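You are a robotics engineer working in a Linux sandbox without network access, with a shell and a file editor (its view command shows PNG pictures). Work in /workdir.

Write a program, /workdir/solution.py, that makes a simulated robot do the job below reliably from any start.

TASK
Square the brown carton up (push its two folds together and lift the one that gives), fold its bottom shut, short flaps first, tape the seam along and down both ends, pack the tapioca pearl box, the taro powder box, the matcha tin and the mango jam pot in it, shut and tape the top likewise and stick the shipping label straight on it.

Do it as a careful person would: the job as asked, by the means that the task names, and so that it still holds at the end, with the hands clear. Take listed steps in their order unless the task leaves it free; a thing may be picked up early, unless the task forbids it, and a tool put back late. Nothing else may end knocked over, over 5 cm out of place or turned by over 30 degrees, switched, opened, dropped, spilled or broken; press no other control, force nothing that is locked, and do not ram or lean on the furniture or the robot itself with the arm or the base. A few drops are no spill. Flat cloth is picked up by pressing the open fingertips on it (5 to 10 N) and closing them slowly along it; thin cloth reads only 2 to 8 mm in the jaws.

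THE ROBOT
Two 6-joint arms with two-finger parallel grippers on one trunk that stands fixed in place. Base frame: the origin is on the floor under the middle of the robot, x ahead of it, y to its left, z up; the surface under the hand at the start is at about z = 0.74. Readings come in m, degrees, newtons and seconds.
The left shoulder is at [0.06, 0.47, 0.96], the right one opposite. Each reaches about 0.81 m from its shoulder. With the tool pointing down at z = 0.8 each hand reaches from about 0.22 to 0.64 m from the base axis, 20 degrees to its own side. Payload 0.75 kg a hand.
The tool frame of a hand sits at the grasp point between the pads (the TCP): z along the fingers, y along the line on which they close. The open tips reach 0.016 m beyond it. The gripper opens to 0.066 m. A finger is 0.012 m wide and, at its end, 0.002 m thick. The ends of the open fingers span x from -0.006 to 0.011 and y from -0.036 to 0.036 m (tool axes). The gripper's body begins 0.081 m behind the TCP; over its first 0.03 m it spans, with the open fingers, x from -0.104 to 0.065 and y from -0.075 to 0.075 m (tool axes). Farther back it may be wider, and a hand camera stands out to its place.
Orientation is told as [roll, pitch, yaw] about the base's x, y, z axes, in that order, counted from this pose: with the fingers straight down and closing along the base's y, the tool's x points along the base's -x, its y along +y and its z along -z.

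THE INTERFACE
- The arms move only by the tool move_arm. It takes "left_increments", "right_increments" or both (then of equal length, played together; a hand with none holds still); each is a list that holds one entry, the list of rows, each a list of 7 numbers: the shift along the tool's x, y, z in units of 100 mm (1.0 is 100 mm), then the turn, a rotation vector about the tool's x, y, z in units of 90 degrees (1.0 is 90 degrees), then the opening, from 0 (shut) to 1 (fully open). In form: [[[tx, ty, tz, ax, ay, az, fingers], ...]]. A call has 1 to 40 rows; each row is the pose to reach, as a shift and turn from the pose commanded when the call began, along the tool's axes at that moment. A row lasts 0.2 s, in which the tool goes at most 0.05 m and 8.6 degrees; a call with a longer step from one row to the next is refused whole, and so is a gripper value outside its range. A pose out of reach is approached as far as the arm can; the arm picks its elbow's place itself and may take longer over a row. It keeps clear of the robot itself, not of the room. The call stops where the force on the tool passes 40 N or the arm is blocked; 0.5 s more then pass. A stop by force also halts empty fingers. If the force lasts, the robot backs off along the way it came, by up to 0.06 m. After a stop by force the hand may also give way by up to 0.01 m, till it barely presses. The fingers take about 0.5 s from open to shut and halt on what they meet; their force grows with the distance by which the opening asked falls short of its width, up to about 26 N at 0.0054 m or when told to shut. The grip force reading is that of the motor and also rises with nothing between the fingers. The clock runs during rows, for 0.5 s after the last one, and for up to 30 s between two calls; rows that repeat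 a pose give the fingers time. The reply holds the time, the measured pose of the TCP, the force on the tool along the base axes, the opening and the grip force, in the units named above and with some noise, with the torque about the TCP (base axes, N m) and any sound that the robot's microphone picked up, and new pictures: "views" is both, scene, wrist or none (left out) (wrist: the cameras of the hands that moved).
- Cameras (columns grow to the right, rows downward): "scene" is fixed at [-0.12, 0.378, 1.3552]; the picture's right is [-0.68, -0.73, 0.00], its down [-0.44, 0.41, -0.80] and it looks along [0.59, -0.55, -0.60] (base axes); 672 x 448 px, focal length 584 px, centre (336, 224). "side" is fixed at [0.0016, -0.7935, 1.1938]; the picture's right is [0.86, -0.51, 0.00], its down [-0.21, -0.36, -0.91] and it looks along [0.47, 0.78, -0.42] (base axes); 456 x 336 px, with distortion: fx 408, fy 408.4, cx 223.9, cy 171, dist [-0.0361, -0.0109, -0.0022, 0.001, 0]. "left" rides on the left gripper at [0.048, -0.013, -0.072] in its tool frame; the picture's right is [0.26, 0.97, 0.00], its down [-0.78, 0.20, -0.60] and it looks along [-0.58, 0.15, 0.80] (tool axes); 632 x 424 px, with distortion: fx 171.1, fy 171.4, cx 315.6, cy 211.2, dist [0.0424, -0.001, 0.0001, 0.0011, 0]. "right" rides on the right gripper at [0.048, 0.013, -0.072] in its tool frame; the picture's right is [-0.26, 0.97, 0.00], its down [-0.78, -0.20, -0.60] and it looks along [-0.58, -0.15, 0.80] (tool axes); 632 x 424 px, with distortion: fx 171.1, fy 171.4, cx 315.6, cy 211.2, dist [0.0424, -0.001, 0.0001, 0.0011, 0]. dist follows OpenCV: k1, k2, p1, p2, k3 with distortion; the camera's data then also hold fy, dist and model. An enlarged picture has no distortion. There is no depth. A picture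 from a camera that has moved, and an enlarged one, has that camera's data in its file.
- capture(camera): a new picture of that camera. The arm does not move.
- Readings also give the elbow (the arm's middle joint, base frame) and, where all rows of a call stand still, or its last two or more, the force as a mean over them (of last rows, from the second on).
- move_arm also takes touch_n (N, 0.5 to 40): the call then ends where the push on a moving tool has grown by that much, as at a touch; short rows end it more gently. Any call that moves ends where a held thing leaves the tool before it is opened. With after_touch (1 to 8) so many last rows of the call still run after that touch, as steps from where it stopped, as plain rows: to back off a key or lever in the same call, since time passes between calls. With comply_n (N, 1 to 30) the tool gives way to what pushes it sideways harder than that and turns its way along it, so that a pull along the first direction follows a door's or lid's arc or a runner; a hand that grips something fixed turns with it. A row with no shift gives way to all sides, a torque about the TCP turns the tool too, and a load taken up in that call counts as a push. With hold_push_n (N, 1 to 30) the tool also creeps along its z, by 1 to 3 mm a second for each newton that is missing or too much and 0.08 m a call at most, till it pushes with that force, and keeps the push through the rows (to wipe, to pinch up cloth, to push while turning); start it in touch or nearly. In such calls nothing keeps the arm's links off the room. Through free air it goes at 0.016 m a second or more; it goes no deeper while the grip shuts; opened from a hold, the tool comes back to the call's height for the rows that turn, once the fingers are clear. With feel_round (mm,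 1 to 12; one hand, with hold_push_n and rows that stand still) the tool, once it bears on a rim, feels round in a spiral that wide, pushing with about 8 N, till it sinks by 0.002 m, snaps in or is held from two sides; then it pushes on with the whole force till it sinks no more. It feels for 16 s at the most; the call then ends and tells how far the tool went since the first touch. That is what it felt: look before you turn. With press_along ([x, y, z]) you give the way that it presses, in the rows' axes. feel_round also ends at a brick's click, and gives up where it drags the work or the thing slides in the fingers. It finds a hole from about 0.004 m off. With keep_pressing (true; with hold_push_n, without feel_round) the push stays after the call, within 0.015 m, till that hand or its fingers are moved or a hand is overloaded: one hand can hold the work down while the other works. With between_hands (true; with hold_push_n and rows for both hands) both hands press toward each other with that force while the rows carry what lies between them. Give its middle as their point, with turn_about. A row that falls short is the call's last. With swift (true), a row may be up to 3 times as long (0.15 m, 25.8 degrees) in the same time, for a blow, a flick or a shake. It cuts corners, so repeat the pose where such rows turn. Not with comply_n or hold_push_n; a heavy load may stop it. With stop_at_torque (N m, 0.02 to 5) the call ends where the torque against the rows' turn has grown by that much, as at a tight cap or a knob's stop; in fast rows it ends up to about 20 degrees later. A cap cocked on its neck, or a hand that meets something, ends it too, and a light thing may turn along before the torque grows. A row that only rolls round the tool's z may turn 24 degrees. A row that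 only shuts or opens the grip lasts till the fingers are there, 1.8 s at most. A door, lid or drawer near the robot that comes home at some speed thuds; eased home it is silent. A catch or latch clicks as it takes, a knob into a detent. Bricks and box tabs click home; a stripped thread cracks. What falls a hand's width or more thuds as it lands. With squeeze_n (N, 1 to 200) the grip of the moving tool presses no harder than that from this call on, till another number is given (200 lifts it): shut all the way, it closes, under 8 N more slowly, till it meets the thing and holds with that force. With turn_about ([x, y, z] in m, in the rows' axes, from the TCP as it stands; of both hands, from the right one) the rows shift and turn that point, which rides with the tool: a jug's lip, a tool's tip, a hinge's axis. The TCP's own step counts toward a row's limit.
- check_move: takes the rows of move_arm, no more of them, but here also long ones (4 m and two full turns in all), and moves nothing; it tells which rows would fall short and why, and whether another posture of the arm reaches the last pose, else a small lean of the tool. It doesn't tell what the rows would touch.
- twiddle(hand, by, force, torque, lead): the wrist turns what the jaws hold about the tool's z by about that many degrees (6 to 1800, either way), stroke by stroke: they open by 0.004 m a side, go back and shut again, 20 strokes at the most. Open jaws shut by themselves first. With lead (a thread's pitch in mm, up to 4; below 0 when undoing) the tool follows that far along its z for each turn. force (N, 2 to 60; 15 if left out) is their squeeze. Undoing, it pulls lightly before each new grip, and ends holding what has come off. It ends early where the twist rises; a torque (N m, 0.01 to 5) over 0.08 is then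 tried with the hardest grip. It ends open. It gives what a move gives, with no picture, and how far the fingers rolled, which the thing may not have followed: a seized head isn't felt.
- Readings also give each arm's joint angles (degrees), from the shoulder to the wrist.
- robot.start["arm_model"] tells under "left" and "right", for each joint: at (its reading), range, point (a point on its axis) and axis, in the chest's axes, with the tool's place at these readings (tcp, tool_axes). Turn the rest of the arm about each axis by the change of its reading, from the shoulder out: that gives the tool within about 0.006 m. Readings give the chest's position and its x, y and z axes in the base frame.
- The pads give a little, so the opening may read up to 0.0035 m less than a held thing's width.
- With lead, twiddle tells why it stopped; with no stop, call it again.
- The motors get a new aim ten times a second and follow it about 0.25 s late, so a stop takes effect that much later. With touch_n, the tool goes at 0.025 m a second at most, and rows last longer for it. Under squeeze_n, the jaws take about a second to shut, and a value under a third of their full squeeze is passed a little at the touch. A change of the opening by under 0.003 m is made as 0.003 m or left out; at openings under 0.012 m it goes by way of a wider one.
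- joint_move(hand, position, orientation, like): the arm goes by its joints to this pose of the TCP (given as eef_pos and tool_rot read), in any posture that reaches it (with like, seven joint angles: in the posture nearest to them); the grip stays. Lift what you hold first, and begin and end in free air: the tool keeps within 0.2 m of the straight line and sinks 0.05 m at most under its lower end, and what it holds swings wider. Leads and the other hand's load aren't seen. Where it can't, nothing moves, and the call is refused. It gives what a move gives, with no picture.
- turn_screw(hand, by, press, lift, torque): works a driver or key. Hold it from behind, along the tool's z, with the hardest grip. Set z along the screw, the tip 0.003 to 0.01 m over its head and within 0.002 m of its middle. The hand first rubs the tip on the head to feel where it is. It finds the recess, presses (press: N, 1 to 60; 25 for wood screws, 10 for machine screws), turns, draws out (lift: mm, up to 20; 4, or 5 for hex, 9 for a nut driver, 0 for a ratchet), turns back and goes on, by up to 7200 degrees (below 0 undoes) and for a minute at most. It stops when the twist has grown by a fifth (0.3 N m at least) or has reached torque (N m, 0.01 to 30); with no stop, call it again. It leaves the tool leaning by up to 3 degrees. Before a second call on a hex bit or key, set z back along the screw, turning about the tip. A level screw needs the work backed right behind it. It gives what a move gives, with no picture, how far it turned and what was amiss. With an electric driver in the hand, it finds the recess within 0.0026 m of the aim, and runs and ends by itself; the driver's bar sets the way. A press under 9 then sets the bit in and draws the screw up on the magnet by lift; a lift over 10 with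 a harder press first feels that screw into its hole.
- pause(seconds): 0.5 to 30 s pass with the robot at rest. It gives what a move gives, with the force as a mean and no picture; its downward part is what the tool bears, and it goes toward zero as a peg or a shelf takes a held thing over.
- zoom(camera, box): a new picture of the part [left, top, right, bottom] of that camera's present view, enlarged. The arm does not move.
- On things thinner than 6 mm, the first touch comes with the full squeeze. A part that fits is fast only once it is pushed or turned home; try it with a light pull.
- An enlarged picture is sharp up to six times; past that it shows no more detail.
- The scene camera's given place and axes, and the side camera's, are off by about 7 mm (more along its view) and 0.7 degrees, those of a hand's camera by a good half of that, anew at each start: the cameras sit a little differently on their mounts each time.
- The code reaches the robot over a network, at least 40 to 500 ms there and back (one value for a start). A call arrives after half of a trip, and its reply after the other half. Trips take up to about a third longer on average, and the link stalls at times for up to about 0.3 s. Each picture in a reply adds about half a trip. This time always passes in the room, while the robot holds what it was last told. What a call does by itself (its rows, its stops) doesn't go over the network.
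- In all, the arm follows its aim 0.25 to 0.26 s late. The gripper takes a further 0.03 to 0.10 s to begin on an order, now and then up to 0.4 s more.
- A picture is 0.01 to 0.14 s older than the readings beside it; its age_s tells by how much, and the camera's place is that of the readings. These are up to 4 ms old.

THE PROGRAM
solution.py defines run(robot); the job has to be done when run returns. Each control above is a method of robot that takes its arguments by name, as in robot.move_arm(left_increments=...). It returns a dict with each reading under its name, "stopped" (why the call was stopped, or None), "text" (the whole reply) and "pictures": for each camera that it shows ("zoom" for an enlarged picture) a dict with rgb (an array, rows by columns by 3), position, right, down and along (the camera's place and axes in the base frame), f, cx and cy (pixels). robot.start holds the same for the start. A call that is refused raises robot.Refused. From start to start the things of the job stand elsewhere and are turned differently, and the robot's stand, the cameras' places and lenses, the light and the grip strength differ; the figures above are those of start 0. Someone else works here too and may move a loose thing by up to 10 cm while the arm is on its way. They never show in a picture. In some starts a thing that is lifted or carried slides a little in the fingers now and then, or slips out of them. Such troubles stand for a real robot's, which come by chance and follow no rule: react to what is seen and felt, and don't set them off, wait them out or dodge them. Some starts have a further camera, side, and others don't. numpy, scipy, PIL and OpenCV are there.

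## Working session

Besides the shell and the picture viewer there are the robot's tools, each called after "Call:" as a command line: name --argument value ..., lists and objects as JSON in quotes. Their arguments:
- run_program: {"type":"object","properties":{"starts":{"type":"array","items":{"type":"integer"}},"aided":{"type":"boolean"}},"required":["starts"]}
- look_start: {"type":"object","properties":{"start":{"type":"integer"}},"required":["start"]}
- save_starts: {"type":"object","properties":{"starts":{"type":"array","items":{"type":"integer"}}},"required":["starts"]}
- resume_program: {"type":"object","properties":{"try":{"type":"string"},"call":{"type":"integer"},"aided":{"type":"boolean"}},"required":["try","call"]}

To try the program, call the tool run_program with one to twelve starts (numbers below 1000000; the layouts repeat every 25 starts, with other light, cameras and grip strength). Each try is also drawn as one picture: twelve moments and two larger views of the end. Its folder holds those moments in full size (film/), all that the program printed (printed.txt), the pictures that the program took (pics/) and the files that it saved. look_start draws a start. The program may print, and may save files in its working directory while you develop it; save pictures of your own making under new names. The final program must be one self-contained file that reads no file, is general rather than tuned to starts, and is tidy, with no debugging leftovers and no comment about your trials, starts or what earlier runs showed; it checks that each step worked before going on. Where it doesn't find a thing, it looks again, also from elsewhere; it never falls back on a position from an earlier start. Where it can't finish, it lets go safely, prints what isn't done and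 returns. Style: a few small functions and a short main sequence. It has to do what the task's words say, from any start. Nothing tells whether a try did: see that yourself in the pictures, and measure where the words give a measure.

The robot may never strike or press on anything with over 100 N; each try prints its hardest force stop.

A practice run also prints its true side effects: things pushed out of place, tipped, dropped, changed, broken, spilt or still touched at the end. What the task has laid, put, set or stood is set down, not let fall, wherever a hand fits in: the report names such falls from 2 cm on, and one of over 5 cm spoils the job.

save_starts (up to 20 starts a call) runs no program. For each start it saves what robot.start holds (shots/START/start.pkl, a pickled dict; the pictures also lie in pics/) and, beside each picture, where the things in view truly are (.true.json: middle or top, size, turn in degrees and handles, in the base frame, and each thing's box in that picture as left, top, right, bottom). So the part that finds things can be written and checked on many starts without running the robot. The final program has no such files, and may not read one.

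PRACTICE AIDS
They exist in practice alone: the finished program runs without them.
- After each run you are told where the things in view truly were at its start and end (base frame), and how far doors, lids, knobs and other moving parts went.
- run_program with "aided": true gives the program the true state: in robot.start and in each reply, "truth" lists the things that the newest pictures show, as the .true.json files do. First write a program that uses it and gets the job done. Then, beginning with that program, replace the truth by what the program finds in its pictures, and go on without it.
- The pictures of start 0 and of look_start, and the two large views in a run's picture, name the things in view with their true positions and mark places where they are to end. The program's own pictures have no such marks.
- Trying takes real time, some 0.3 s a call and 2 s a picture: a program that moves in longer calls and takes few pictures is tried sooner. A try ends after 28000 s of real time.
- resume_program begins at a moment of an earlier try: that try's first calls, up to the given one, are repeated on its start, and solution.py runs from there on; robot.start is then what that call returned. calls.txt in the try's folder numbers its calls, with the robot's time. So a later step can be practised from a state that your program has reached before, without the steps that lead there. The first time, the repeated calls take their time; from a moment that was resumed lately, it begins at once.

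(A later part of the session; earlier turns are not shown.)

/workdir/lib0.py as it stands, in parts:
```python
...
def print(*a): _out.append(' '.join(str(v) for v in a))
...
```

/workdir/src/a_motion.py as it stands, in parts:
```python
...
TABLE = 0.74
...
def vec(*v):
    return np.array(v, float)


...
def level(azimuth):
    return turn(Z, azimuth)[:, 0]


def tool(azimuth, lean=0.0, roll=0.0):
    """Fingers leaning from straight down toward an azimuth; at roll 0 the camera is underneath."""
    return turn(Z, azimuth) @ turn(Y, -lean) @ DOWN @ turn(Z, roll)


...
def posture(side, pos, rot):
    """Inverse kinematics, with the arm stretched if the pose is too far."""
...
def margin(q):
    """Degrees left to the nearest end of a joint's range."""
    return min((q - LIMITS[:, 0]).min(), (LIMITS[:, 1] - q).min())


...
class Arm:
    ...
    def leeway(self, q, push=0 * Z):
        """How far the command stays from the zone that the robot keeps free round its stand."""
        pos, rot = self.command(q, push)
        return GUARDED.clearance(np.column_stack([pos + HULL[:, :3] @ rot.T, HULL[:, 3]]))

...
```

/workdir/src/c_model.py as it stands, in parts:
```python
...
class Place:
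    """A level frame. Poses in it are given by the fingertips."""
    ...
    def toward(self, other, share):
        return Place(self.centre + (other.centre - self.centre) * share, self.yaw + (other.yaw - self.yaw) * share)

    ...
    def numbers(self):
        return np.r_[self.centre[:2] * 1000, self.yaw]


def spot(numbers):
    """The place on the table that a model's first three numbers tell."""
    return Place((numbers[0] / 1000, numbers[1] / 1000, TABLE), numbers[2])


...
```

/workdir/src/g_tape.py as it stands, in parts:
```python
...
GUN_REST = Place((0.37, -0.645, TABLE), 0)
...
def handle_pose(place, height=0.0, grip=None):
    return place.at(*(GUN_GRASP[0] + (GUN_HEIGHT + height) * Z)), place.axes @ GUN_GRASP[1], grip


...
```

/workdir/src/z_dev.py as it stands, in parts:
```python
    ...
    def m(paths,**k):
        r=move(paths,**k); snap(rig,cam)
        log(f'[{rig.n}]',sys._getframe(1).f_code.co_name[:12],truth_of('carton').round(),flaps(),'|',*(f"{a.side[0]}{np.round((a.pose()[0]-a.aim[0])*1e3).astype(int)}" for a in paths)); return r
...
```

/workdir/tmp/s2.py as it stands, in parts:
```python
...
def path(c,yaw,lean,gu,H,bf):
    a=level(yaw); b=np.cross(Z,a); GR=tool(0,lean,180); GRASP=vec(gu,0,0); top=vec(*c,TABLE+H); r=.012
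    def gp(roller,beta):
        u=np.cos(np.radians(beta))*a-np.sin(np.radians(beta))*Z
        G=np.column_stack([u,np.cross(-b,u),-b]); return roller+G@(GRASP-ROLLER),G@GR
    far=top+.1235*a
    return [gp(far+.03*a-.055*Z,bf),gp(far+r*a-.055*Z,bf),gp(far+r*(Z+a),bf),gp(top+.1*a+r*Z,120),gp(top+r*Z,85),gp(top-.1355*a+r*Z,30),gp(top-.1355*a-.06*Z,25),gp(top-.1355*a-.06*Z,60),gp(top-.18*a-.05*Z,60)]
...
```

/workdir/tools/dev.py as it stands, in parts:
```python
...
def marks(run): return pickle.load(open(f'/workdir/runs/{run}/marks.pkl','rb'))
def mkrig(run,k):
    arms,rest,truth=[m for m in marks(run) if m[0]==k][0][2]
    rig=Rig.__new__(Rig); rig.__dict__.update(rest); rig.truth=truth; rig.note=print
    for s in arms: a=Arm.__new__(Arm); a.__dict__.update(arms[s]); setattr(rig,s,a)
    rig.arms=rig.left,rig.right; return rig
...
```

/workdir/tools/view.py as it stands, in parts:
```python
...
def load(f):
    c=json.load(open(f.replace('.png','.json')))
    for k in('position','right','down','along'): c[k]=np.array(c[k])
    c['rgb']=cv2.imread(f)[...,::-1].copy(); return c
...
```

```bash
cd /workdir && cat src/b_camera.py src/c_model.py
```

```text
# ---------------------------------------------------------------- cameras

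PIXEL = 1 / 171                         # radians
CELL = 0.004
AREA = (0.16, 0.76), (-0.78, 0.5)       # the part of the table on which things may be
ARM_ERRORS = {'base': vec(5, 2.5, 2.5), 'offset': vec(1, 0.5, 0.5, 3, 2, 3), 'mount': vec(3, 3, 4, 0.4, 0.4, 0.4)}
COLOURS = {                             # log red/green, log blue/green and log green, against the table's
    'black': ((0.11, 0.1, -1.6), (0.15, 0.15, 0.35)),
    'table': ((0, 0, -0.15), (0.05, 0.055, 0.45)),
    'card': ((0.33, -0.21, -0.3), (0.06, 0.07, 0.55)),
    'slate': ((0.07, 0.17, -0.7), (0.05, 0.06, 0.3)),
    'white': ((0.13, 0.09, 0.3), (0.045, 0.05, 0.4)),
    'cream': ((0.17, -0.01, 0.3), (0.045, 0.045, 0.45)),
    'purple': ((0.22, 0.33, 0), (0.08, 0.09, 0.6)),
    'green': ((-0.18, -0.5, -0.5), (0.12, 0.2, 0.6)),
    'orange': ((0.53, -0.7, -0.3), (0.09, 0.25, 0.6)),
    'red': ((1.1, 0.03, -0.9), (0.25, 0.15, 0.6)),
}


def project(cam, points):
    d = np.asarray(points) - cam['position']
    depth = np.maximum(d @ cam['along'], 1e-3)
    x, y = d @ cam['right'] / depth, d @ cam['down'] / depth
    if 'dist' in cam:
        k1, k2, p1, p2, _ = cam['dist']
        r2 = np.minimum(x * x + y * y, 8)
        scale = 1 + k1 * r2 + k2 * r2 * r2
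        x, y = (x * scale + 2 * p1 * x * y + p2 * (r2 + 2 * x * x),
                y * scale + p1 * (r2 + 2 * y * y) + 2 * p2 * x * y)
    return np.stack([cam['f'] * x + cam['cx'], cam.get('fy', cam['f']) * y + cam['cy']], -1)


class View:
    """A picture from a hand's camera, with each pixel sorted by its colour."""

    def __init__(self, arm, picture):
        self.arm, self.q, self.cam = arm, arm.q, dict(picture)
        pos, rot = chain(arm.side, arm.q)[2:]
        self.seat = rot.T @ (picture['position'] - pos)
        self.seat_axes = rot.T @ np.column_stack([picture[key] for key in ('right', 'down', 'along')])
        self.locate()
        self.rgb = picture['rgb'].astype(np.float32)
        r, g, b = np.log(cv2.GaussianBlur(self.rgb, (0, 0), 0.7) + 3).transpose(2, 0, 1)
        self.tones = np.dstack([r - g, b - g, g])
        if arm.table is None:
            tones = self.sample(self.tones, grid((0.27, 0.6), (-0.55, 0.3), TABLE)).reshape(-1, 3)
            tones = tones[tones[:, 2] > np.log(60)]
            green = tones[:, 0] + tones[:, 1] / 2
            arm.table = np.median(tones[green < np.percentile(green, 35)], axis=0)
        self.tones -= arm.table
        misfit = [np.square((self.tones - np.float32(mean)) / np.float32(spread)) @ np.ones(3, np.float32)
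                  for mean, spread in COLOURS.values()]
        self.colours = np.argmin(misfit, axis=0).astype(np.uint8)
        self.colours[np.min(misfit, axis=0) > 16] = len(COLOURS)

    def locate(self):
        pos, rot = self.arm.tool_at(self.q + self.arm.offset)
        self.eye = pos + rot @ (self.seat + self.arm.mount[:3] / 1000)
        self.axes = rot @ rotmat(np.radians(self.arm.mount[3:])) @ self.seat_axes
        self.cam.update(zip(('position', 'right', 'down', 'along'), (self.eye, *self.axes.T)))

    def sample(self, image, points, how=cv2.INTER_NEAREST):
        """The image at these points (rows by columns by 3). What is out of sight is black, like the robot."""
        return cv2.remap(image, project(self.cam, points).astype(np.float32), None, how)

    def weight(self, points):
        """Near views count for more."""
        return (0.4 / np.linalg.norm(points - self.eye, axis=-1)) ** 4


def palette(names):
    return np.array([name in names.split() for name in [*COLOURS, 'other']])


def grid(xs, ys, z):
    return np.dstack(np.broadcast_arrays(np.arange(*xs, CELL)[:, None], np.arange(*ys, CELL), z))


def hits(eye, points, boxes):
    """For the rays from the eye through the points, whether they meet each of the boxes."""
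    centres, axes, halves = boxes
    start = np.einsum('kj,kji->ki', eye - centres, axes)
    way = np.tensordot(points - eye, axes, (-1, 1)) + 1e-12
    middle, half = -start / way, halves / np.abs(way)
    return (middle + half).min(-1) > np.maximum((middle - half).max(-1), 0)


class Model:
    """What a thing looks like. build(numbers) gives its parts: boxes, their colours and the colours round them.
    The numbers are millimetres and degrees; spread tells how far off they may be."""

    def __init__(self, build, numbers, spread, spacing=0.012):
        self.build, self.numbers, self.spread = build, np.array(numbers, float), np.array(spread, float)
        parts = build(self.numbers)
        self.owner = np.repeat(range(len(parts)), [len(part[0]) for part in parts])
        self.inside, self.outside = (np.array([palette(part[k]) for part in parts]) for k in (1, 2))
        counts = (2 * self.boxes(self.numbers)[2] / spacing + 0.5).astype(int)
        self.marks = np.array([(k, axis, *np.roll(((2 * t + 1) / count - 1, u, v), axis))
                               for (k, axis), count in np.ndenumerate(counts)
                               for t in range(count) for u in (-1, 1) for v in (-1, 1)])
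        self.box, self.axis = self.marks[:, :2].T.astype(int)
        self.part = self.owner[self.box]

    def boxes(self, numbers):
        return [np.array(column) for column in zip(*(b for part in self.build(numbers) for b in part[0]))]

    def edges(self, numbers):
        """Marks on the boxes' edges, and the edges' directions."""
        centres, axes, halves = (column[self.box] for column in self.boxes(numbers))
        return (centres + np.einsum('kij,kj->ki', axes, halves * self.marks[:, 2:]),
                axes[np.arange(len(axes)), :, self.axis])


def seek(views, model, yaws):
    """Try the model at every place on the table and keep the one at which its rims show their colours best."""
    here = np.r_[0, 0, 0, model.numbers[3:]]
    (points, ways), (centres, axes, halves) = model.edges(here), model.boxes(here)
    out = np.cross(ways, Z)
    out *= np.sign(((points - centres[model.box]) * out).sum(1))[:, None]
    covered = np.abs(np.einsum('pkj,kji->pki', (points + 0.004 * out)[:, None] - centres, axes)) < halves + 1e-4
    rim = (np.abs(ways[:, 2]) < 0.1) & ~(covered.all(2) & (model.owner == model.part[:, None])).any(1)
    levels = np.round(points[:, 2] / 0.008)
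    layers = []
    for part, height in set(zip(model.part[rim], levels[rim])):
        own = rim & (model.part == part) & (levels == height)
        cells = grid(*AREA, points[own, 2].mean())
        seen = np.array([view.sample(view.colours, cells) for view in views])
        weights = (seen > 0) * np.array([view.weight(cells) for view in views])
        for colours, shift in ((model.inside[part], -0.003), (model.outside[part], 0.005)):
            share = (colours[seen] * weights).sum(0) / (weights.sum(0) + 0.5)
            layers.append((share.astype(np.float32), (points + shift * out)[own],
                           own.sum() / (rim & (model.part == part)).sum(), part * 2 + (shift > 0)))
    best, size = (-1,), int(np.linalg.norm(points[:, :2], axis=1).max() / CELL) + 4
    for yaw in yaws:
        totals = np.zeros((2 * len(model.inside), *share.shape))
        for share, spots, weight, k in layers:
            kernel = np.zeros((2 * size + 1,) * 2, np.float32)
            np.add.at(kernel, tuple(np.round(turn(Z, yaw)[:2] @ spots.T / CELL).astype(int) + size), weight / len(spots))
            totals[k] += cv2.filter2D(share, -1, kernel, borderType=cv2.BORDER_CONSTANT)
        merit = np.exp(np.log(totals + 0.05).mean(0))
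        best = max(best, (merit.max(), *grid(*AREA, 0)[np.unravel_index(merit.argmax(), merit.shape)][:2] * 1000, yaw))
    model.numbers[:3] = best[1:]
    return best[0]


def outline(view, model, reach):
    """Seek the model's outline within so many pixels. Gives the marks found, for each the plane through the
    eye in which it was seen, and how many marks were in sight."""
    boxes, (points, ways) = model.boxes(model.numbers), model.edges(model.numbers)
    rays = points - view.eye
    across = np.cross(rays, ways)
    across *= PIXEL * np.linalg.norm(rays, axis=1)[:, None] / np.linalg.norm(across, axis=1)[:, None]
    across *= np.sign(((points - boxes[0][model.box]) * across).sum(1))[:, None]
    marks = np.arange(len(points))
    for shift in (0.05, 1.5, 3, -1.5):
        met = hits(view.eye, (points + shift * across)[marks], boxes) & (model.owner == model.part[marks, None])
        marks = marks[met.any(1) == (shift < 0)]
    if not len(marks):
        return marks, np.zeros((0, 3)), 0
    steps = np.arange(-reach - 3, reach + 3.1, 0.5)
    line = points[marks, None] + across[marks, None] * steps[:, None]
    seen = view.sample(view.colours, line)
    inner, outer = (uniform_filter1d(colours[model.part[marks, None], seen] * 1.0, 4)
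                    for colours in (model.inside, model.outside))
    merit = inner[:, 2:-10] * outer[:, 11:-1]
    rows, k = np.arange(len(marks)), np.argmax(gaussian_filter1d(merit, 1) - 0.3 * np.abs(steps[6:-6]) / reach, 1)
    rgb = view.sample(view.rgb, line, cv2.INTER_LINEAR)[rows[:, None], k[:, None] + np.arange(13)]
    start, end = rgb[:, :3].mean(1, keepdims=True), rgb[:, -3:].mean(1, keepdims=True)
    contrast = start - end              # mostly one of hue, since a thing's rim is often shaded
    contrast -= 0.9 * start * (contrast * start).sum(2, keepdims=True) / ((start ** 2).sum(2, keepdims=True) + 1)
    share = np.clip(((rgb - end) * contrast).sum(2) / (((start - end) * contrast).sum(2) + 1), -0.2, 1.2)
    shift = steps[k + 6] + (share[:, 2:-2].sum(1) - 4.5) / 2
    planes = np.cross(rays[marks] + across[marks] * shift[:, None], ways[marks]) @ view.axes
    good = merit[rows, k] > 0.5
    return marks[good], planes[good] / np.linalg.norm(planes[good], axis=1)[:, None], (good | (seen > 0).all(1)).sum()


def fit(views, model, reaches=(8, 4, 2, 2), arms=()):
    """Bring the model's outline onto the pictures; the errors of these arms are found along with it.
    Notes the share of the outline that agrees, and the doubt left in each number."""
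    owners = [(model, 'numbers', model.numbers, model.spread)]
    owners += [(arm, key, 0 * spread, spread) for arm in arms for key, spread in ARM_ERRORS.items()]
    guess, spread = (np.concatenate([owner[k] for owner in owners]) for k in (2, 3))

    def misfit(x):
        for (owner, key, *_), part in zip(owners, np.split(x, np.cumsum([len(o[2]) for o in owners]))):
            setattr(owner, key, part)
        for view in views if arms else ():
            view.locate()
        points = model.edges(model.numbers)[0]
        rays = np.vstack([(points[m] - view.eye) @ view.axes for view, m in zip(views, marks)])
        return (rays * np.vstack(planes)).sum(1) / np.linalg.norm(rays, axis=1) / PIXEL

    x = np.concatenate([getattr(owner, key) for owner, key, *_ in owners])
    for reach in reaches:
        marks, planes, counts = zip(*(outline(view, model, reach) for view in views))
        slopes = np.array([misfit(x + 0.01 * step) for step in np.eye(len(x))])
        errors = misfit(x)
        slopes, change = (slopes - errors).T / 0.01, np.zeros(len(x))
        for scale in np.geomspace(reach, reach / 5, 8):
            weighted = slopes.T / (1 + ((errors + slopes @ change) / scale) ** 2) / (reach / 2) ** 2
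            doubt = np.linalg.inv(weighted @ slopes + np.diag(spread ** -2.0))
            change = doubt @ ((guess - x) / spread ** 2 - weighted @ errors)
        x = x + change
        agree = np.split(np.abs(misfit(x)) < 1, np.cumsum([len(m) for m in marks])[:-1])
    model.found = marks, planes
    weights = np.array([view.weight(model.boxes(model.numbers)[0].mean(0)) for view in views])
    model.share = weights @ [a.sum() for a in agree] / (weights @ counts + 1)
    model.doubt = np.sqrt(np.diag(doubt))[:len(model.numbers)]


# ---------------------------------------------------------------- the things

LENGTH, WIDTH, HEIGHT, FLAP, CARD = 0.24, 0.17, 0.1, 0.0865, 0.0035
GOODS = {'tapioca pearl box': (0.095, 0.052, 0.04), 'taro powder box': (0.085, 0.05, 0.036),
         'matcha tin': (0.054, 0.054, 0.041), 'mango jam pot': (0.054, 0.054, 0.041)}
POTS = 'matcha tin', 'mango jam pot'
STRAIGHT, SHORT_FOLDED = (0, 0, 0, 0), (82, 0, 82, 0)       # the bends of the far, left, near and right flap
AJAR, SHUT = (88, 50, 88, 50), (90, 90, 90, 90)
STANCES = {                             # the carton's axes, the height of its middle, and its lower flaps
    'lying': (np.column_stack([-Y, Z, -X]), CARD, STRAIGHT),
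    'on its flaps': (np.eye(3), 0.137, STRAIGHT),
    'on its end': (turn(Y, -90), 0.1235, SHUT),
    'upright': (np.eye(3), 0.054, SHUT),
}


class Place:
    """A level frame. Poses in it are given by the fingertips."""

    def __init__(self, centre, yaw):
        self.centre, self.yaw, self.axes = np.array(centre, float), yaw, turn(Z, yaw)

    def at(self, *point):
        return self.centre + self.axes @ point

    def shifted(self, *point):
        return Place(self.at(*point), self.yaw)

    def toward(self, other, share):
        return Place(self.centre + (other.centre - self.centre) * share, self.yaw + (other.yaw - self.yaw) * share)

    def near(self, other, metres, degrees):
        return np.linalg.norm(self.centre - other.centre) < metres and abs(self.yaw - other.yaw) < degrees

    def pose(self, tips, rot, grip=None):
        return self.at(*(tips - TIP * rot[:, 2])), self.axes @ rot, grip

    def numbers(self):
        return np.r_[self.centre[:2] * 1000, self.yaw]


def spot(numbers):
    """The place on the table that a model's first three numbers tell."""
    return Place((numbers[0] / 1000, numbers[1] / 1000, TABLE), numbers[2])


def placed(boxes, origin, axes):
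    return [(origin + axes @ centre, axes @ own, half) for centre, own, half in boxes]


def carton_boxes(stance, place, angle, top, bottom):
    """Walls and flaps. The place of a lying carton is the middle of the long wall on which it lies."""
    boxes, short = [], level(angle)
    walls = [(X * LENGTH, short, WIDTH), (short * WIDTH, -X, LENGTH),
             (-X * LENGTH, -short, WIDTH), (-short * WIDTH, X, LENGTH)]
    for k, (across, along, length) in enumerate(walls):
        out = vec(along[1], -along[0], 0)
        middle, hinge = (across + CARD * out) / 2, HEIGHT / 2 + (0.0005 if k % 2 else -0.003)
        boxes.append(box(middle, np.column_stack([along, out, Z]), (length, CARD, 2 * hinge)))
        for side, bend in ((1, top[k]), (-1, bottom[k])):
            axes = turn(along, -side * bend) @ np.column_stack([along, out, side * Z])
            boxes.append(box(middle + side * hinge * Z + axes[:, 2] * FLAP / 2, axes, (length - 0.004, CARD, FLAP)))
    axes, height, _ = STANCES[stance]
    middle = height * Z + (stance == 'lying') * axes @ short * WIDTH / 2
    return placed(boxes, place.at(*middle), place.axes @ axes)


def carton_model(stance, place, angle=90, top=STRAIGHT):
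    """Its numbers are the place, the angle of the corners and the bends of the upper and lower flaps."""
    def build(n):
        return [(carton_boxes(stance, spot(n), n[3], n[4:8], n[8:]), 'card', 'table white cream slate purple green')]
    return Model(build, (*place.numbers(), angle, *top, *STANCES[stance][2]), (20, 20, 10, 10, *[5] * 4, *[2] * 4))


def flat_model(place):
    return Model(lambda n: [(carton_boxes('lying', spot(n), 2, STRAIGHT, STRAIGHT), 'card', 'table')],
                 place.numbers(), (50, 50, 20))


def disc(centre, radius, thickness, count=8):
    size = 2 * radius * 0.995, 2 * radius * np.tan(np.pi / count / 2), thickness
    return [box(centre, turn(Z, a), size) for a in np.arange(count) * 180 / count]


def block(size, colours, middle=(0, 0)):
    return [box((*middle, size[2] / 2), np.eye(3), size)], colours, 'table card'


def pot(colour):
    return [(disc((0, 0, 0.035), 0.027, 0.012), colour, 'table card white cream'),
            (disc((0, 0, 0.0408), 0.0205, 0.0004), 'white cream', colour)]


LOOKS = {                               # each thing's parts, and the yaws at which to seek it
    'tapioca pearl box': ([block(GOODS['tapioca pearl box'], 'cream white')], range(0, 180, 6)),
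    'taro powder box': ([block(GOODS['taro powder box'], 'purple')], range(0, 180, 6)),
    'matcha tin': (pot('green'), [0]),
    'mango jam pot': (pot('orange'), [0]),
    'label': ([([box((0, 0, 0.075), np.eye(3), (0.114, 0.076, 0.0004))], 'white cream', 'slate black table'),
               block((0.118, 0.12, 0.074), 'slate', (0.026, 0))], range(-60, 61, 6)),
    'tape gun': ([([box((0, 0, 0.029), np.eye(3), (0.127, 0.0195, 0.0325))], 'red', 'table card white'),
                  (disc((0.1245, 0.0265, 0.029), 0.0528, 0.053, 12), 'orange', 'table card white'),
                  (disc((0.1245, 0.0265, 0.055), 0.0377, 0.0004, 12), 'red', 'orange')], range(-180, 180, 4)),
}


def thing_model(name, place):
    def build(numbers):
        at = spot(numbers)
        return [(placed(boxes, at.centre + (place.centre[2] - TABLE) * Z, at.axes), *colours)
                for boxes, *colours in LOOKS[name][0]]
    return Model(build, place.numbers(), (20, 20, 20), 0.008)


def solid(name, place):
    """The boxes that a thing fills."""
    if name == 'tape gun':
        boxes = [*LOOKS[name][0][0][0], *disc((0.1245, 0.0265, 0.029), 0.053, 0.058, 4),
                 box((0.195, -0.018, 0.029), np.eye(3), (0.095, 0.06, 0.058))]
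    elif name in POTS:
        boxes = disc((0, 0, 0.0205), 0.027, 0.041, 4)
    else:
        boxes = [b for part in LOOKS[name][0] for b in part[0]]
    return placed(boxes, place.centre, place.axes)
```

```bash
cd /workdir && cat src/c_search.py src/f_goods.py; cat runs/104_start13/out.txt; cat tools/mk.sh tools/res.sh tools/dev.py
```

```text
# ---------------------------------------------------------------- finding the things

LOOKOUTS = {                            # position, and azimuth, lean and roll; a hand waits at its first one
    'left': [((0.36, 0.24, 1.06), (-45, 15, 0)), ((0.3, 0.2, 1.0), (60, 35, 180)),
             ((0.48, 0.12, 1.0), (-60, 35, 180)), ((0.5, 0.31, 1.04), (-90, 65, -130)),
             ((0.44, 0.01, 0.93), (-110, 20, 40)), ((0.28, -0.1, 1.0), (-10, 65, -170)),
             ((0.27, -0.09, 0.97), (-40, 50, -50)), ((0.28, -0.11, 1.02), (-120, 55, -170))],
    'right': [((0.36, -0.42, 1.06), (30, 15, 0)), ((0.33, -0.55, 1.0), (90, 60, 50)),
              ((0.32, -0.12, 0.95), (-40, 70, 120)), ((0.39, -0.23, 0.94), (-50, 45, -160)),
              ((0.29, 0.05, 0.93), (120, 5, 180)), ((0.51, -0.37, 0.95), (70, 60, -160))],
}


def park(rig, *arms):
    for arm in arms:
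        pos, angles = LOOKOUTS[arm.side][0]
        rig.travel(arm, vec(*pos), tool(*angles))


def look(rig, arm):
    rig.call('pause', seconds=0.5)
    return View(arm, rig.call('capture', camera=arm.side)['pictures'][arm.side])


def tour(rig, arms):
    """Views from those of their lookouts to which the arms can get."""
    for arm in arms:
        for pos, angles in LOOKOUTS[arm.side]:
            room = Room(FIXTURES + rig.boxes(), rig.other(arm).balls())
            if room.clearance(arm.balls(arm.joints_for(vec(*pos), tool(*angles)))) > 0.02:
                rig.travel(arm, vec(*pos), tool(*angles))
                yield look(rig, arm)
        park(rig, arm)


def spotted(views, model, yaws):
    """Fit the model where it is expected, or else wherever it is on the table."""
    expected = model.numbers
    for anywhere in (False, True):
        model.numbers = expected.copy()
        if anywhere:
            seek(views, model, yaws)
        fit(views, model, (16, 8, 4, 2, 2))
        if model.share > 0.42 and model.doubt[:2].max() < 2:
            return True
    model.numbers = expected
    return False


def agrees(rig, model, share=0.6, arms=None):
    """Whether the hands see the model from where they are."""
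    fit([look(rig, arm) for arm in arms or rig.arms], model, (24, 12, 6, 3, 2))
    rig.note('agrees', model)
    return model.share > share


def find(rig, name, model, yaws, views, arms):
    """Look from elsewhere too, till the model fits."""
    views, more = list(views), tour(rig, arms)
    while not spotted(views, model, yaws):
        views.append(next(more, None))
        if views[-1] is None:
            raise Failed(f'the {name} is not to be seen')
    rig.places[name] = spot(model.numbers)
    return rig.places[name]


def locate(rig, name, views):
    """Find one of the rigid things."""
    model = thing_model(name, rig.places.get(name, spot((0, 0, 0))))
    place = find(rig, name, model, LOOKS[name][1], views, {view.arm: None for view in views})
    rig.things[name] = solid(name, place)
    return place


def confirm(rig, arm, name):
    """A last look from close by, before the hand goes for a thing."""
    before, aim = rig.places[name], arm.aim
    if not locate(rig, name, [look(rig, arm)]).near(before, 0.015, 12) or arm.aim is not aim:
        raise Failed(f'the {name} is not where it was')
    return rig.places[name]


def find_carton(rig, model, arms):
    """Find the carton, which is expected to be like the model. Gives its place."""
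    rig.things['carton'] = model.build(model.numbers)[0][0]
    park(rig, *arms)
    yaws = model.numbers[2] + np.arange(-45, 46, 3)
    place = find(rig, 'carton', model, yaws, [look(rig, arm) for arm in arms], arms)
    rig.things['carton'] = model.build(model.numbers)[0][0]
    return place


def inside(points, boxes, reach):
    """Whether the points lie over or under any of the boxes, or within reach of that."""
    return np.any([(np.abs((points + (centre - points)[..., 2:] * Z - centre) @ axes) < half + reach).all(-1)
                   for centre, axes, half in boxes], axis=0)


def map_table(rig, views):
    """How far it is from each spot to the table's edge or to a thing that stays where it is."""
    cells = grid(*AREA, TABLE)
    free = np.any([palette('table')[view.sample(view.colours, cells)] for view in views], axis=0)
    free = binary_opening(free, iterations=2) | inside(cells, rig.things['carton'], 0.012)
    free = binary_closing(free | inside(cells, rig.boxes('carton', 'label'), 0.03), iterations=2)
    free &= ~inside(cells, rig.things['label'], 0)
    rig.spare = CELL * distance_transform_edt(free)


def spare(rig, points):
    return map_coordinates(rig.spare, ((np.array(points)[:, :2] - np.array(AREA)[:, 0]) / CELL).T, order=1).min()


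def survey(rig):
    """Learn the arms' errors from the outline of the flat carton, then find everything."""
    rig.things = {'unknown': [box((0.5, 0, TABLE), np.eye(3), (1, 1.4, 0.17)),
                              box((0.85, -0.1, 0.9), np.eye(3), (0.44, 0.9, 0.5))]}
    for _ in range(3):
        park(rig, *rig.arms)
        views, flat = list(tour(rig, rig.arms)), flat_model(spot((0, 0, 0)))
        seek(views, flat, range(-60, 61, 3))
        fit(views, flat, (24, 12, 6, 3, 2, 2), rig.arms)
        rig.note('flat', flat)
        if flat.share > 0.75:
            break
    else:
        raise Failed('the flat carton is not to be seen')
    for arm in rig.arms:
        arm.aim_q, arm.aim = arm.q + arm.offset, arm.pose()
    rig.things['carton'], rig.places['carton'] = flat.build(flat.numbers)[0][0], spot(flat.numbers)
    for name in LOOKS:
        locate(rig, name, views)
    del rig.things['unknown']
    rig.places['home of the gun'] = rig.places['tape gun']
    map_table(rig, views)


def look_round(rig, arms):
    """Find the loose things on the table anew."""
    views = list(tour(rig, arms))
    for name in ('tape gun', *GOODS):
        model = thing_model(name, rig.places[name])
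        if name not in rig.packed and spotted(views, model, LOOKS[name][1]):
            rig.places[name] = spot(model.numbers)
            rig.things[name] = solid(name, rig.places[name])


# ---------------------------------------------------------------- the goods

BITE = 0.007                            # from the top of a thing down to the grasp point
PACKING = 15, 180                       # the lean and roll with which a hand fits into the carton
STYLES = list(product((0, 15, 30, 38, 45, 52), (0, 180), (0, 13, -13, 21, -21)))     # lean, roll and sideways swing
SLOTS = (1, 1), (1, -1), (-1, 1), (-1, -1)      # far or near, left or right
ASIDE = range(260, 501, 40), range(100, 381, 40), range(-90, 90, 30)        # x, y and yaw of spots out of the way
HANDY = range(280, 461, 20), range(-60, 61, 15), range(0, 61, 15)           # and of spots that both hands reach


def hold(name, place, spin, lean, roll, swing=0):
    """The pose of a hand that holds one of the goods across its width."""
    swung = place.axes @ turn(level(spin), swing)
    return place.at(0, 0, GOODS[name][2] - BITE) + 0.011 * swung[:, 2] * (X + Y), swung @ tool(spin, lean, roll)


def bulk(name, place):
    """One of the goods as balls."""
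    length, width, height = GOODS[name]
    return np.array([(*place.at(end * (length - width) / 2, 0, height / 2), 0.033) for end in (-1, 1)])


def free_spots(rig, name, xs, ys, yaws, merit=1.0):
    """(merit, place) for the places at which the thing has room."""
    room, places = Room(rig.boxes(name)), [spot(n) for n in product(xs, ys, [0] if name in POTS else yaws)]
    gaps = [min(room.clearance(bulk(name, place)), spare(rig, bulk(name, place)) - 0.025) for place in places]
    return [(min(merit, gap / 0.025), place) for gap, place in zip(gaps, places) if gap > 0]


def best_grip(rig, arm, name, place, style):
    """(ease, grip) for the best of the grips of this style."""
    def ease(grip):
        pos, rot = hold(name, place, *grip)
        return rig.ease(arm, [(pos + up * Z, rot) for up in (0, 0.025, 0.048, 0.07)], name), grip

    return max(ease((spin, *style)) for spin in range(0, 360, 15 if name in POTS else 180))


def plan_carry(rig, name, spots):
    """The best arm, grip, spot and grip at that spot, for bringing a thing to one of the spots."""
    takes = [(*best_grip(rig, arm, name, rig.places[name], style), arm) for arm in rig.arms for style in STYLES]
    takes = [(take * (1 - abs(grip[3]) / 30), grip, arm) for take, grip, arm in takes if take > 0]
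    best, plan = 0, None
    for take, grip, arm in sorted(takes, key=lambda take: 0.002 * take[1][1] - take[0]):
        for merit, place in sorted(spots, key=lambda spot: -spot[0]):
            if take * merit > 1.1 * best:
                leave, last_grip = best_grip(rig, arm, name, place, grip[1:3])
                if take * min(merit, leave) > best:
                    best, plan = take * min(merit, leave), (arm, grip, place, last_grip)
    if not plan:
        raise Failed(f'the {name} is out of reach')
    return plan


def shut_on(rig, arm, name, width):
    if arm.trail() > 0.01:
        raise Failed(f'something is in the way of the hand at the {name}')
    rig.go(arm, grip=0)
    if abs(arm.width - width) > 0.006:
        raise Failed(f'the {name} is not in the fingers')


def pick(rig, arm, name, grip):
    park(rig, rig.other(arm))
    pos, rot = hold(name, rig.places[name], *grip)
    rig.travel(arm, pos + 0.07 * Z, rot, 1)
    place = confirm(rig, arm, name)
    pos, rot = hold(name, place, *grip)
    rig.go(arm, pos + 0.05 * Z, rot)
    rig.go(arm, pos, step=0.012)
    shut_on(rig, arm, name, GOODS[name][1])
    del rig.things[name]
    arm.load = [(*rot.T @ (ball[:3] - pos), ball[3]) for ball in bulk(name, place)]
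    arm.weight, arm.source = (1.3, np.zeros(3)), (pos, rot)
    rig.go(arm, pos + 0.07 * Z)


def put(rig, arm, pos, rot, way=(0.07 * Z,)):
    """Come down by way of these offsets, let go and go back."""
    rig.travel(arm, pos + way[0], rot)
    rig.move({arm: [(pos + offset, rot, None) for offset in (*way[1:], 0.015 * Z)]}, step=0.012)
    arm.unload()
    rig.go(arm, pos, step=0.005)
    rig.go(arm, grip=1)
    rig.move({arm: [(pos + offset, rot, None) for offset in way[::-1]]}, step=0.02)


def shift(rig, name, spots):
    arm, grip, place, last_grip = plan_carry(rig, name, spots)
    pick(rig, arm, name, grip)
    put(rig, arm, *hold(name, place, *last_grip))
    rig.places[name] = place
    locate(rig, name, [look(rig, arm)])


def clear_way(rig, zone):
    """Move the goods that are in the zone aside, if need be from hand to hand by way of the table."""
    for _ in range(10):
        blocking = [name for name in GOODS if Room(zone).clearance(bulk(name, rig.places[name])) < 0]
        if not blocking:
            return
        name = max(blocking, key=lambda name: rig.places[name].centre[1])
        shift(rig, name, free_spots(rig, name, *ASIDE) + free_spots(rig, name, *HANDY, 0.2))
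    raise Failed('there is no room for the carton')


def fetch(rig, name):
    """Take one of the goods with the right hand's packing grip; if need be, bring it within reach of that."""
    def packing(place):
        return best_grip(rig, rig.right, name, place, PACKING)

    if packing(rig.places[name])[0] < 0.4:
        shift(rig, name, [(min(merit, packing(place)[0]), place) for merit, place in free_spots(rig, name, *HANDY)])
    ease, grip = packing(rig.places[name])
    if ease < 0:
        raise Failed(f'the {name} is out of reach')
    pick(rig, rig.right, name, grip)


def slot_place(carton, end, side):
    return carton.shifted(0.055 * end, 0.036 * side, 2 * CARD)


def slot_poses(name, carton, end, side):
    """The hand is nearly as wide as the carton: it swings its fingers aside and threads in end by end.
    Gives its last pose and the offsets on the way there."""
    _, width, height = GOODS[name]
    swing = turn(X, 15 * side)
    pos = vec(end * 0.055, side * 0.012, 2 * CARD) + swing @ vec(0, side * width / 2, height - BITE)
    way = [carton.axes @ vec(0, side * out, up) for out, up in
           ((0.002, 0.21), (0.002, 0.08), (-0.009, 0.068), (-0.009, 0.04), (0, 0.03))]
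    return carton.at(*pos), carton.axes @ swing @ tool(90 - 90 * end, *PACKING), way


def within(carton, place):
    return (np.abs(carton.axes.T @ (place.centre - carton.centre))[:2] < (LENGTH / 2, WIDTH / 2)).all()


def seen_inside(rig, name, carton, end, side):
    """Look into the carton, from both its ends if need be."""
    model, views = thing_model(name, slot_place(carton, end, side)), []
    for over in (end, -end):
        pos, rot, way = slot_poses(name, carton, over, side)
        rig.travel(rig.right, pos + way[0], rot, 1)
        views.append(look(rig, rig.right))
        if spotted(views, model, LOOKS[name][1]):
            rig.places[name] = spot(model.numbers)
            rig.note('inside', model)
            return within(carton, rig.places[name])
    return False


def pack(rig, name):
    """Set one of the goods in the first free quarter of the carton, unless it has slipped in already."""
    carton = find_carton(rig, carton_model('upright', rig.places['carton']), rig.arms)
    taken = Room(FIXTURES[1:] + [b for other in rig.packed for b in solid(other, rig.places[other])])
    slot = max(SLOTS, key=lambda slot: min(-0.003, taken.clearance(bulk(name, slot_place(carton, *slot)))))
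    if name in rig.things and not within(carton, rig.places[name]):
        fetch(rig, name)
        put(rig, rig.right, *slot_poses(name, carton, *slot))
    rig.things.pop(name, None)
    if not seen_inside(rig, name, carton, *slot):
        raise Failed(f'the {name} is not in the carton')
    rig.packed.append(name)
== 0 survey at call 0
[48] flat [465.7 -65.2  11. ] share 0.90
[48] tapioc 325 266 156 sh 0.72 e -2 0 0  
[48] taro p 315 115 77 sh 0.88 e -2 0 0  
[48] matcha 432 185 1 sh 0.93 e -2 1 1  
[48] mango  531 281 8 sh 0.80 e -1 1 8  
[48] label 537 156 -13 sh 0.72 e -3 1 0  
[48] tape g 331 -511 -12 sh 0.74 e 0 0 0  
== 1 make_room at call 48
[51] tape g 334 -512 -11 sh 0.61 e 2 -1 0  
[54] TEXT right hand out of reach, approached as far as the arm can: row 1 (row 1: joint 4 at its end (1 is at the shoulder); short by 0.011 m and 1.0 degrees)
[58] tape g 334 -515 -10 sh 0.66 e 2 0 1  
[58] RETRY the tape gun is not at its place
[94] TEXT right hand out of reach, approached as far as the arm can: row 25 (row 25: joint 6 at its end (1 is at the shoulder); short by 0.003 m and 6.0 degrees)
[116] tape g 334 -514 -10 sh 0.68 e 2 0 1  
[117] TEXT right hand out of reach, approached as far as the arm can: row 8 (row 8: joint 4 at its end (1 is at the shoulder); short by 0.012 m and 1.0 degrees)
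[117] RETRY something is in the way of the hand at the tape gun
[120] TEXT right hand out of reach, approached as far as the arm can: row 4 (row 4: the arm can't take that pose from this posture; short by 0.011 m and 1.0 degrees)
[174] tape g 334 -515 -10 sh 0.65 e 2 -1 1  
[175] TEXT right hand out of reach, approached as far as the arm can: row 8 (row 8: joint 4 at its end (1 is at the shoulder); short by 0.012 m and 1.0 degrees)
[175] RETRY something is in the way of the hand at the tape gun
[178] TEXT right hand out of reach, approached as far as the arm can: row 4 (row 4: the arm can't take that pose from this posture; short by 0.012 m and 1.0 degrees)
FAIL Failed('something is in the way of the hand at the tape gun') attempt:1617 > make_room:1630 > slide_gun:1414 > grasp_gun:1401 > shut_on:1271
#!/bin/bash
cd /workdir; cat src/[a-y]_*.py src/z_dev.py "$@" > solution.py; python3 -m py_compile solution.py
#!/bin/bash
# res.sh RUN K [LAST]: build a solution that resumes at step K; prints the call number
cd /workdir; echo "def main(rig): resume(rig,'$1',$2); steps(rig,$2,${3:-99})" > exp/res.py; tools/mk.sh exp/res.py
python3 - <<E
import pickle,sys,types
m=sys.modules['devplace']=types.ModuleType('devplace'); m.Place=type('Place',(),{})
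print('call',[n for k,n,_ in pickle.load(open('runs/$1/marks.pkl','rb')) if k==$2])
E
import sys,glob,pickle,json
src=''.join(open(f).read() for f in sorted(glob.glob('/workdir/src/[a-y]_*.py')))
exec(compile(src,'src','exec'))
np.set_printoptions(precision=3, suppress=True, linewidth=200)
def getlog(run): return pickle.load(open(f'/workdir/runs/{run}/log.pkl','rb'))
def loadpic(f):
    c=json.load(open(f.replace('.png','.json')))
    for k in('position','right','down','along'): c[k]=np.array(c[k])
    c['rgb']=cv2.imread(f)[...,::-1].copy(); return c
import types
_m=sys.modules['devplace']=types.ModuleType('devplace'); _m.Place=Place
def marks(run): return pickle.load(open(f'/workdir/runs/{run}/marks.pkl','rb'))
def mkrig(run,k):
    arms,rest,truth=[m for m in marks(run) if m[0]==k][0][2]
    rig=Rig.__new__(Rig); rig.__dict__.update(rest); rig.truth=truth; rig.note=print
    for s in arms: a=Arm.__new__(Arm); a.__dict__.update(arms[s]); setattr(rig,s,a)
    rig.arms=rig.left,rig.right; return rig
KO=np.array([(-.005,0,-.161,.051),(-.099,0,-.11,.031),(0,.027,-.019,.044),(0,-.027,-.019,.044),(0,.032,-.079,.057),(0,-.032,-.079,.057)])
def ko(pos,rot):
    p=pos+KO[:,:3]@rot.T; o=np.stack([p[:,0]-.167,p[:,2]-.823],-1)
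    return np.linalg.norm(np.maximum(o,0),axis=-1)+np.minimum(o.max(-1),0)-KO[:,3]
```

```bash
cd /workdir && cat tools/data.py | head -40; cat > tmp/gun.py <<'E'
import sys; sys.path.insert(0,'tools')
from dev import *
import json,glob
for s in range(25):
    T={}
    for f in glob.glob(f'shots/{s}/**/*.true.json',recursive=True):
        d=json.load(open(f))
        for t in (d if isinstance(d,list) else d.get('things',d.get('truth',[]))): T[t['name']]=t
    t=T['red tape gun']; c=(vec(*t['handles'][0])+.0054*level(t['yaw']))
    pl=Place((c[0],c[1],TABLE),t['yaw'])
    out=[]
    for h in (0,.09):
        q=posture('right',*handle_pose(pl,h)[:2]); out.append((q.round().astype(int),round(margin(q))))
    print(s,c[:2].round(3),t['yaw'],*out)
q=posture('right',*handle_pose(GUN_REST,0)[:2]); print(q,margin(q))
E
python3 tmp/gun.py
```

```text
exec(open('/workdir/tools/dev.py').read())
import os
class FakeArm:
    def __init__(s,side): s.side=side; s.offset=np.zeros(6); s.mount=np.zeros(6); s.table=None; s.base=np.zeros(3)
    tool_at=Arm.tool_at
def dataset(run,arms=None,first=0):
    L=getlog(run); T={}; arms=arms or {s:FakeArm(s) for s in('left','right')}; V=[]
    fs=[f for f in sorted(glob.glob(f'/workdir/runs/{run}/pics/*.png')) if '/000_' not in f]
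    caps=[e for e in L if e['name'] in('capture','zoom')]; caps=caps[len(caps)-len(fs):]
    for e in L:
        for t in e['reply'].get('truth') or []: T[t['name']]=t
        if any(e is c for c in caps):
            f=fs.pop(0); c=e['args']['camera']
            if c in arms and e['n']>=first:
                arms[c].q=e['arms'][c]['q']; v=View(arms[c],loadpic(f)); v.file=f; v.truth=dict(T); v.n=e['n']; V.append(v)
    return arms,V,T
RUNS=[f'075_start{s}' for s in(0,3,4,8,9,12,15,18,21,24)]
def draw(V,m,zoom=1,centre=None,half=None):
    ims=[]; P=m.edges(m.numbers)[0]
    for v,mk,pl in zip(V,*m.found):
        im=cv2.resize(v.cam['rgb'],None,fx=zoom,fy=zoom,interpolation=cv2.INTER_CUBIC)
        r=(P[mk]-v.eye)@v.axes; e=(r*pl).sum(1)/np.linalg.norm(r,axis=1)/PIXEL
        for p,ee in zip((project(v.cam,P[mk])+.5)*zoom-.5,e): cv2.circle(im,(int(round(p[0])),int(round(p[1]))),1,(0,0,255) if abs(ee)<1 else(255,0,0),-1)
        if half:
            c=np.clip(project(v.cam,P.mean(0)),half,(632-half,424-half)).astype(int)*zoom; im=im[c[1]-half*zoom:c[1]+half*zoom,c[0]-half*zoom:c[0]+half*zoom]
        ims.append(im)
    return ims
PAL=np.array([(0,0,0),(90,140,100),(170,120,70),(60,70,110),(255,255,255),(240,230,150),(170,110,220),(0,200,0),(255,140,0),(220,0,0),(0,255,255)],np.uint8)
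def sheet(ims,cols,scale,out='/workdir/tmp/m1.png'):
    ims=[cv2.resize(i,None,fx=scale,fy=scale,interpolation=cv2.INTER_AREA) for i in ims]
    while len(ims)%cols: ims.append(ims[0]*0)
    cv2.imwrite(out,np.vstack([np.hstack(ims[i:i+cols]) for i in range(0,len(ims),cols)])[...,::-1])

def calibrated(run):
    arms,V,T=dataset(run); f=f'/workdir/tmp/cal_{run}.pkl'
    if not os.path.exists(f):
        t=T['brown carton']; sh=Model(lambda n:[(lying_boxes(spot(n),2),'card','table')],vec(t['centre'][0]*1e3,t['centre'][1]*1e3,t['yaw']+90),(.1,.1,.02))
        fit(V[:12],sh,(24,12,6,3,2,2),list(arms.values())); pickle.dump({s:(a.base,a.offset,a.mount) for s,a in arms.items()},open(f,'wb'))
    for s,c in pickle.load(open(f,'rb')).items(): arms[s].base,arms[s].offset,arms[s].mount=c
    for v in V: v.locate()Traceback (most recent call last):
  File "/workdir/tmp/gun.py", line 9, in <module>
    t=T['red tape gun']; c=(vec(*t['handles'][0])+.0054*level(t['yaw']))
      ~^^^^^^^^^^^^^^^^
KeyError: 'red tape gun'
```

View /workdir/runs/104_start13/film.png

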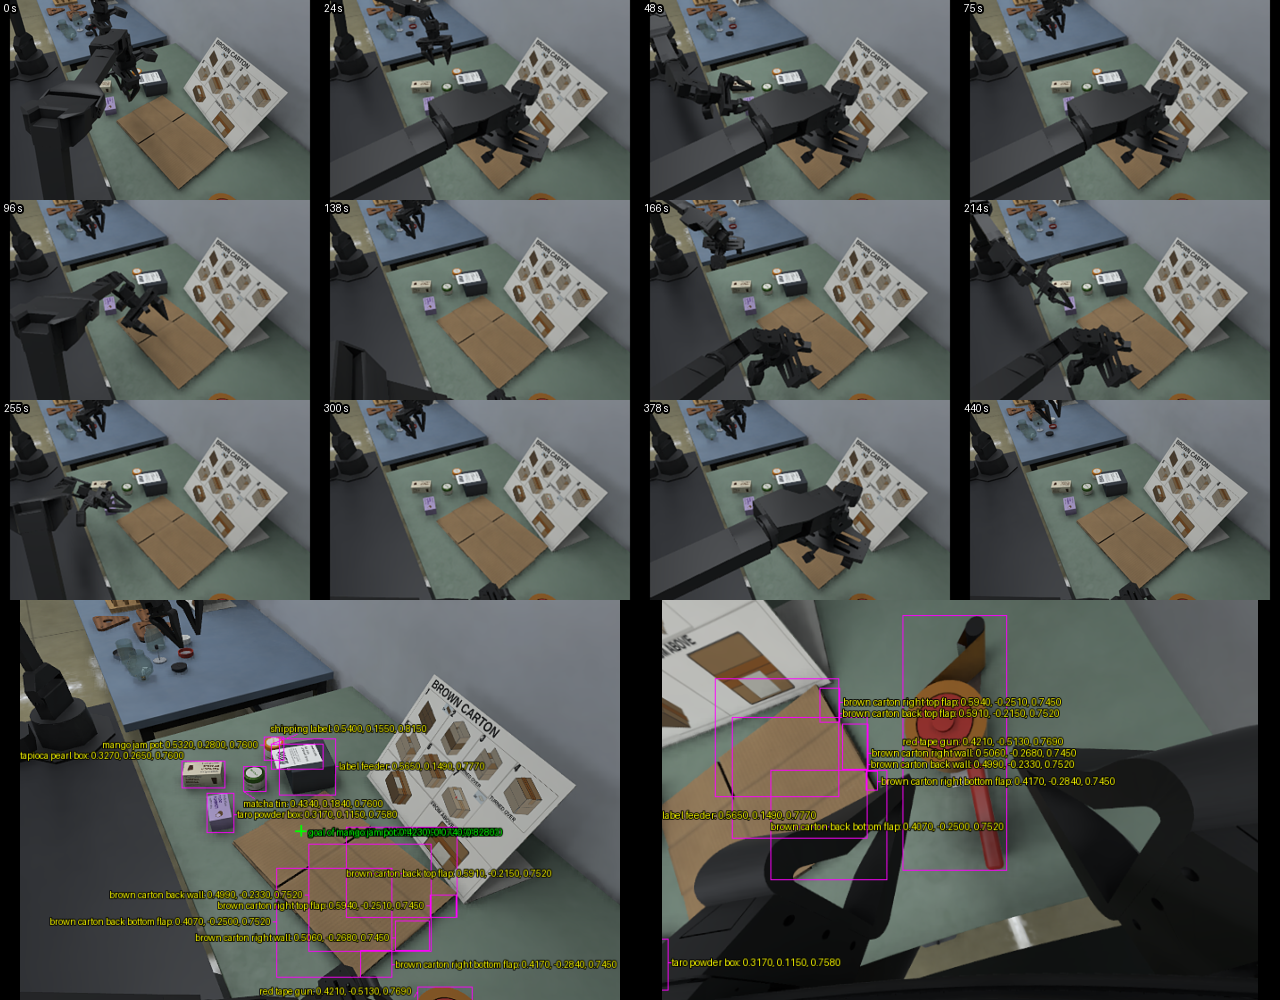

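```bash
cd /workdir && cat > tmp/gun.py <<'E'
import sys; sys.path.insert(0,'tools')
from dev import *
import json,glob
H={}
for r in sorted(glob.glob('runs/10[1-4]_start*')):
    try: m=[m for m in marks(r[5:]) if m[0]==1]
    except Exception: continue
    if m: H[int(r.split('start')[1])]=m[0][2][1]['places']['home of the gun']
pickle.dump({k:v.numbers() for k,v in H.items()},open('tmp/homes.pkl','wb'))
for s,pl in sorted(H.items()):
    out=[]
    for h in (0,.09):
        q=posture('right',*handle_pose(pl,h)[:2]); out.append((q.round().astype(int),round(margin(q))))
    print(s,pl.numbers().round(),*out)
q=posture('right',*handle_pose(GUN_REST,0)[:2]); print(q,margin(q))
E
python3 tmp/gun.py
```

```text
0 [ 393. -585.   12.] (array([-29,  26, 136, 120,  30,  24]), 25) (array([-29,   8, 136,  85,  26,  62]), 21)
1 [ 436. -562.   26.] (array([-24,  29, 127, 100,  31,  37]), 26) (array([-24,  13, 127,  74,  32,  67]), 27)
3 [ 386. -545.   11.] (array([-21,  24, 141, 136,  31,  15]), 26) (array([-21,   4, 141,  97,  21,  58]), 16)
5 [ 363. -552.   27.] (array([-29,  24, 141, 108,  36,  21]), 31) (array([-29,   4, 141,  78,  35,  56]), 30)
6 [ 385. -511.   16.] (array([-16,  24, 143, 138,  31,  13]), 26) (array([-16,   3, 143,  99,  21,  56]), 16)
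7 [ 344. -658.   22.] (array([-48,  27, 132,  85,  39,  32]), 34) (array([-48,  10, 132,  66,  44,  57]), 39)
8 [ 340. -653.   11.] (array([-47,  26, 136, 101,  35,  27]), 30) (array([-47,   7, 136,  75,  36,  59]), 31)
9 [ 334. -544.   10.] (array([-26,  22, 151, 139,  37,   7]), 27) (array([-26,  -3, 151,  99,  24,  52]), 19)
10 [ 429. -535.   19.] (array([-19,  27, 132, 120,  28,  27]), 23) (array([-19,  10, 132,  85,  24,  66]), 19)
11 [ 334. -572.   -2.] (array([-28,  22, 151, 149,  35,   6]), 26) (array([-28,  -3, 150, 111,  19,  48]), 14)
12 [ 378. -652.    9.] (array([-41,  27, 131, 105,  32,  31]), 27) (array([-41,  10, 131,  77,  32,  64]), 27)
13 [ 331. -511.  -12.] (array([  -7,   21,  156, -175,   39,    0]), 0) (array([  -7,   -7,  155, -164,   11,  -12]), 6)
15 [ 473. -620.   33.] (array([-31,  36, 110,  74,  39,  53]), 34) (array([-31,  23, 110,  60,  44,  71]), 39)
16 [ 378. -548.   10.] (array([-23,  24, 143, 136,  31,  14]), 26) (array([-23,   3, 143,  97,  22,  57]), 17)
17 [ 407. -562.   18.] (array([-25,  26, 134, 115,  30,  26]), 25) (array([-25,   9, 134,  83,  28,  63]), 23)
18 [ 451. -590.   14.] (array([-25,  30, 124, 109,  27,  38]), 22) (array([-25,  15, 124,  77,  26,  73]), 21)
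19 [ 383. -549.   10.] (array([-22,  24, 142, 136,  31,  15]), 26) (array([-22,   4, 142,  97,  21,  57]), 16)
20 [ 336. -564.    3.] (array([-29,  22, 150, 143,  36,   7]), 28) (array([-29,  -2, 150, 103,  21,  51]), 16)
21 [ 379. -502.   10.] (array([-12,  23, 145, 151,  32,   8]), 24) (array([-12,   1, 145, 113,  16,  49]), 11)
22 [ 344. -563.   10.] (array([-30,  23, 148, 132,  35,  11]), 30) (array([-30,   0, 148,  94,  25,  54]), 20)
23 [ 346. -515.    1.] (array([-14,  22, 152, 162,  36,   3]), 13) (array([-14,  -4, 152, 131,  14,  36]), 9)
24 [ 371. -648.    9.] (array([-41,  27, 133, 106,  32,  29]), 27) (array([-41,   9, 133,  78,  32,  63]), 27)
[-38.888  25.954 135.88  122.067  29.717  23.257] 24.716506713481476
```

```bash
cd /workdir && cat > tmp/gun2.py <<'E'
import sys; sys.path.insert(0,'tools')
from dev import *
H=pickle.load(open('tmp/homes.pkl','rb')); H[99]=GUN_REST.numbers()
rig=mkrig('104_start13',1); a=rig.right
for lean in (-20,-10,0,10):
  out=[]
  for s,n in sorted(H.items()):
    pl=spot(n); ms=[]; lw=[]
    for t in np.linspace(0,1,6):
      for h in (0,.09):
        p=pl.toward(GUN_REST,t); pos=handle_pose(p,h)[0]; q=posture('right',pos,p.axes@tool(0,lean,0)); ms.append(margin(q)); lw.append(a.leeway(q))
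    out.append((round(min(ms)),round(min(lw)*1e3)))
  print(lean,out)
E
python3 tmp/gun2.py; cp -r src old/src_v5
```

```text
-20 [(32, 205), (29, 205), (32, 205), (32, 190), (32, 205), (32, 175), (32, 175), (32, 169), (29, 205), (32, 170), (32, 205), (32, 166), (23, 205), (32, 205), (32, 205), (24, 205), (32, 205), (32, 171), (32, 205), (32, 179), (32, 181), (32, 205), (32, 205)]
-10 [(37, 188), (34, 188), (37, 188), (37, 179), (37, 188), (37, 161), (37, 158), (37, 152), (35, 188), (37, 153), (37, 188), (37, 149), (28, 188), (37, 188), (37, 188), (30, 188), (37, 188), (37, 154), (37, 188), (37, 161), (37, 164), (37, 188), (37, 188)]
0 [(36, 171), (36, 171), (34, 171), (30, 163), (33, 171), (33, 146), (33, 142), (28, 135), (36, 171), (29, 136), (36, 171), (27, 132), (32, 171), (33, 171), (36, 171), (35, 171), (33, 171), (29, 137), (32, 171), (29, 145), (29, 147), (36, 171), (36, 171)]
10 [(23, 155), (24, 155), (21, 155), (20, 149), (20, 155), (24, 131), (23, 126), (15, 119), (24, 155), (15, 120), (24, 155), (13, 116), (24, 155), (20, 155), (23, 155), (24, 155), (20, 155), (16, 121), (18, 155), (17, 129), (15, 131), (24, 155), (24, 155)]
```

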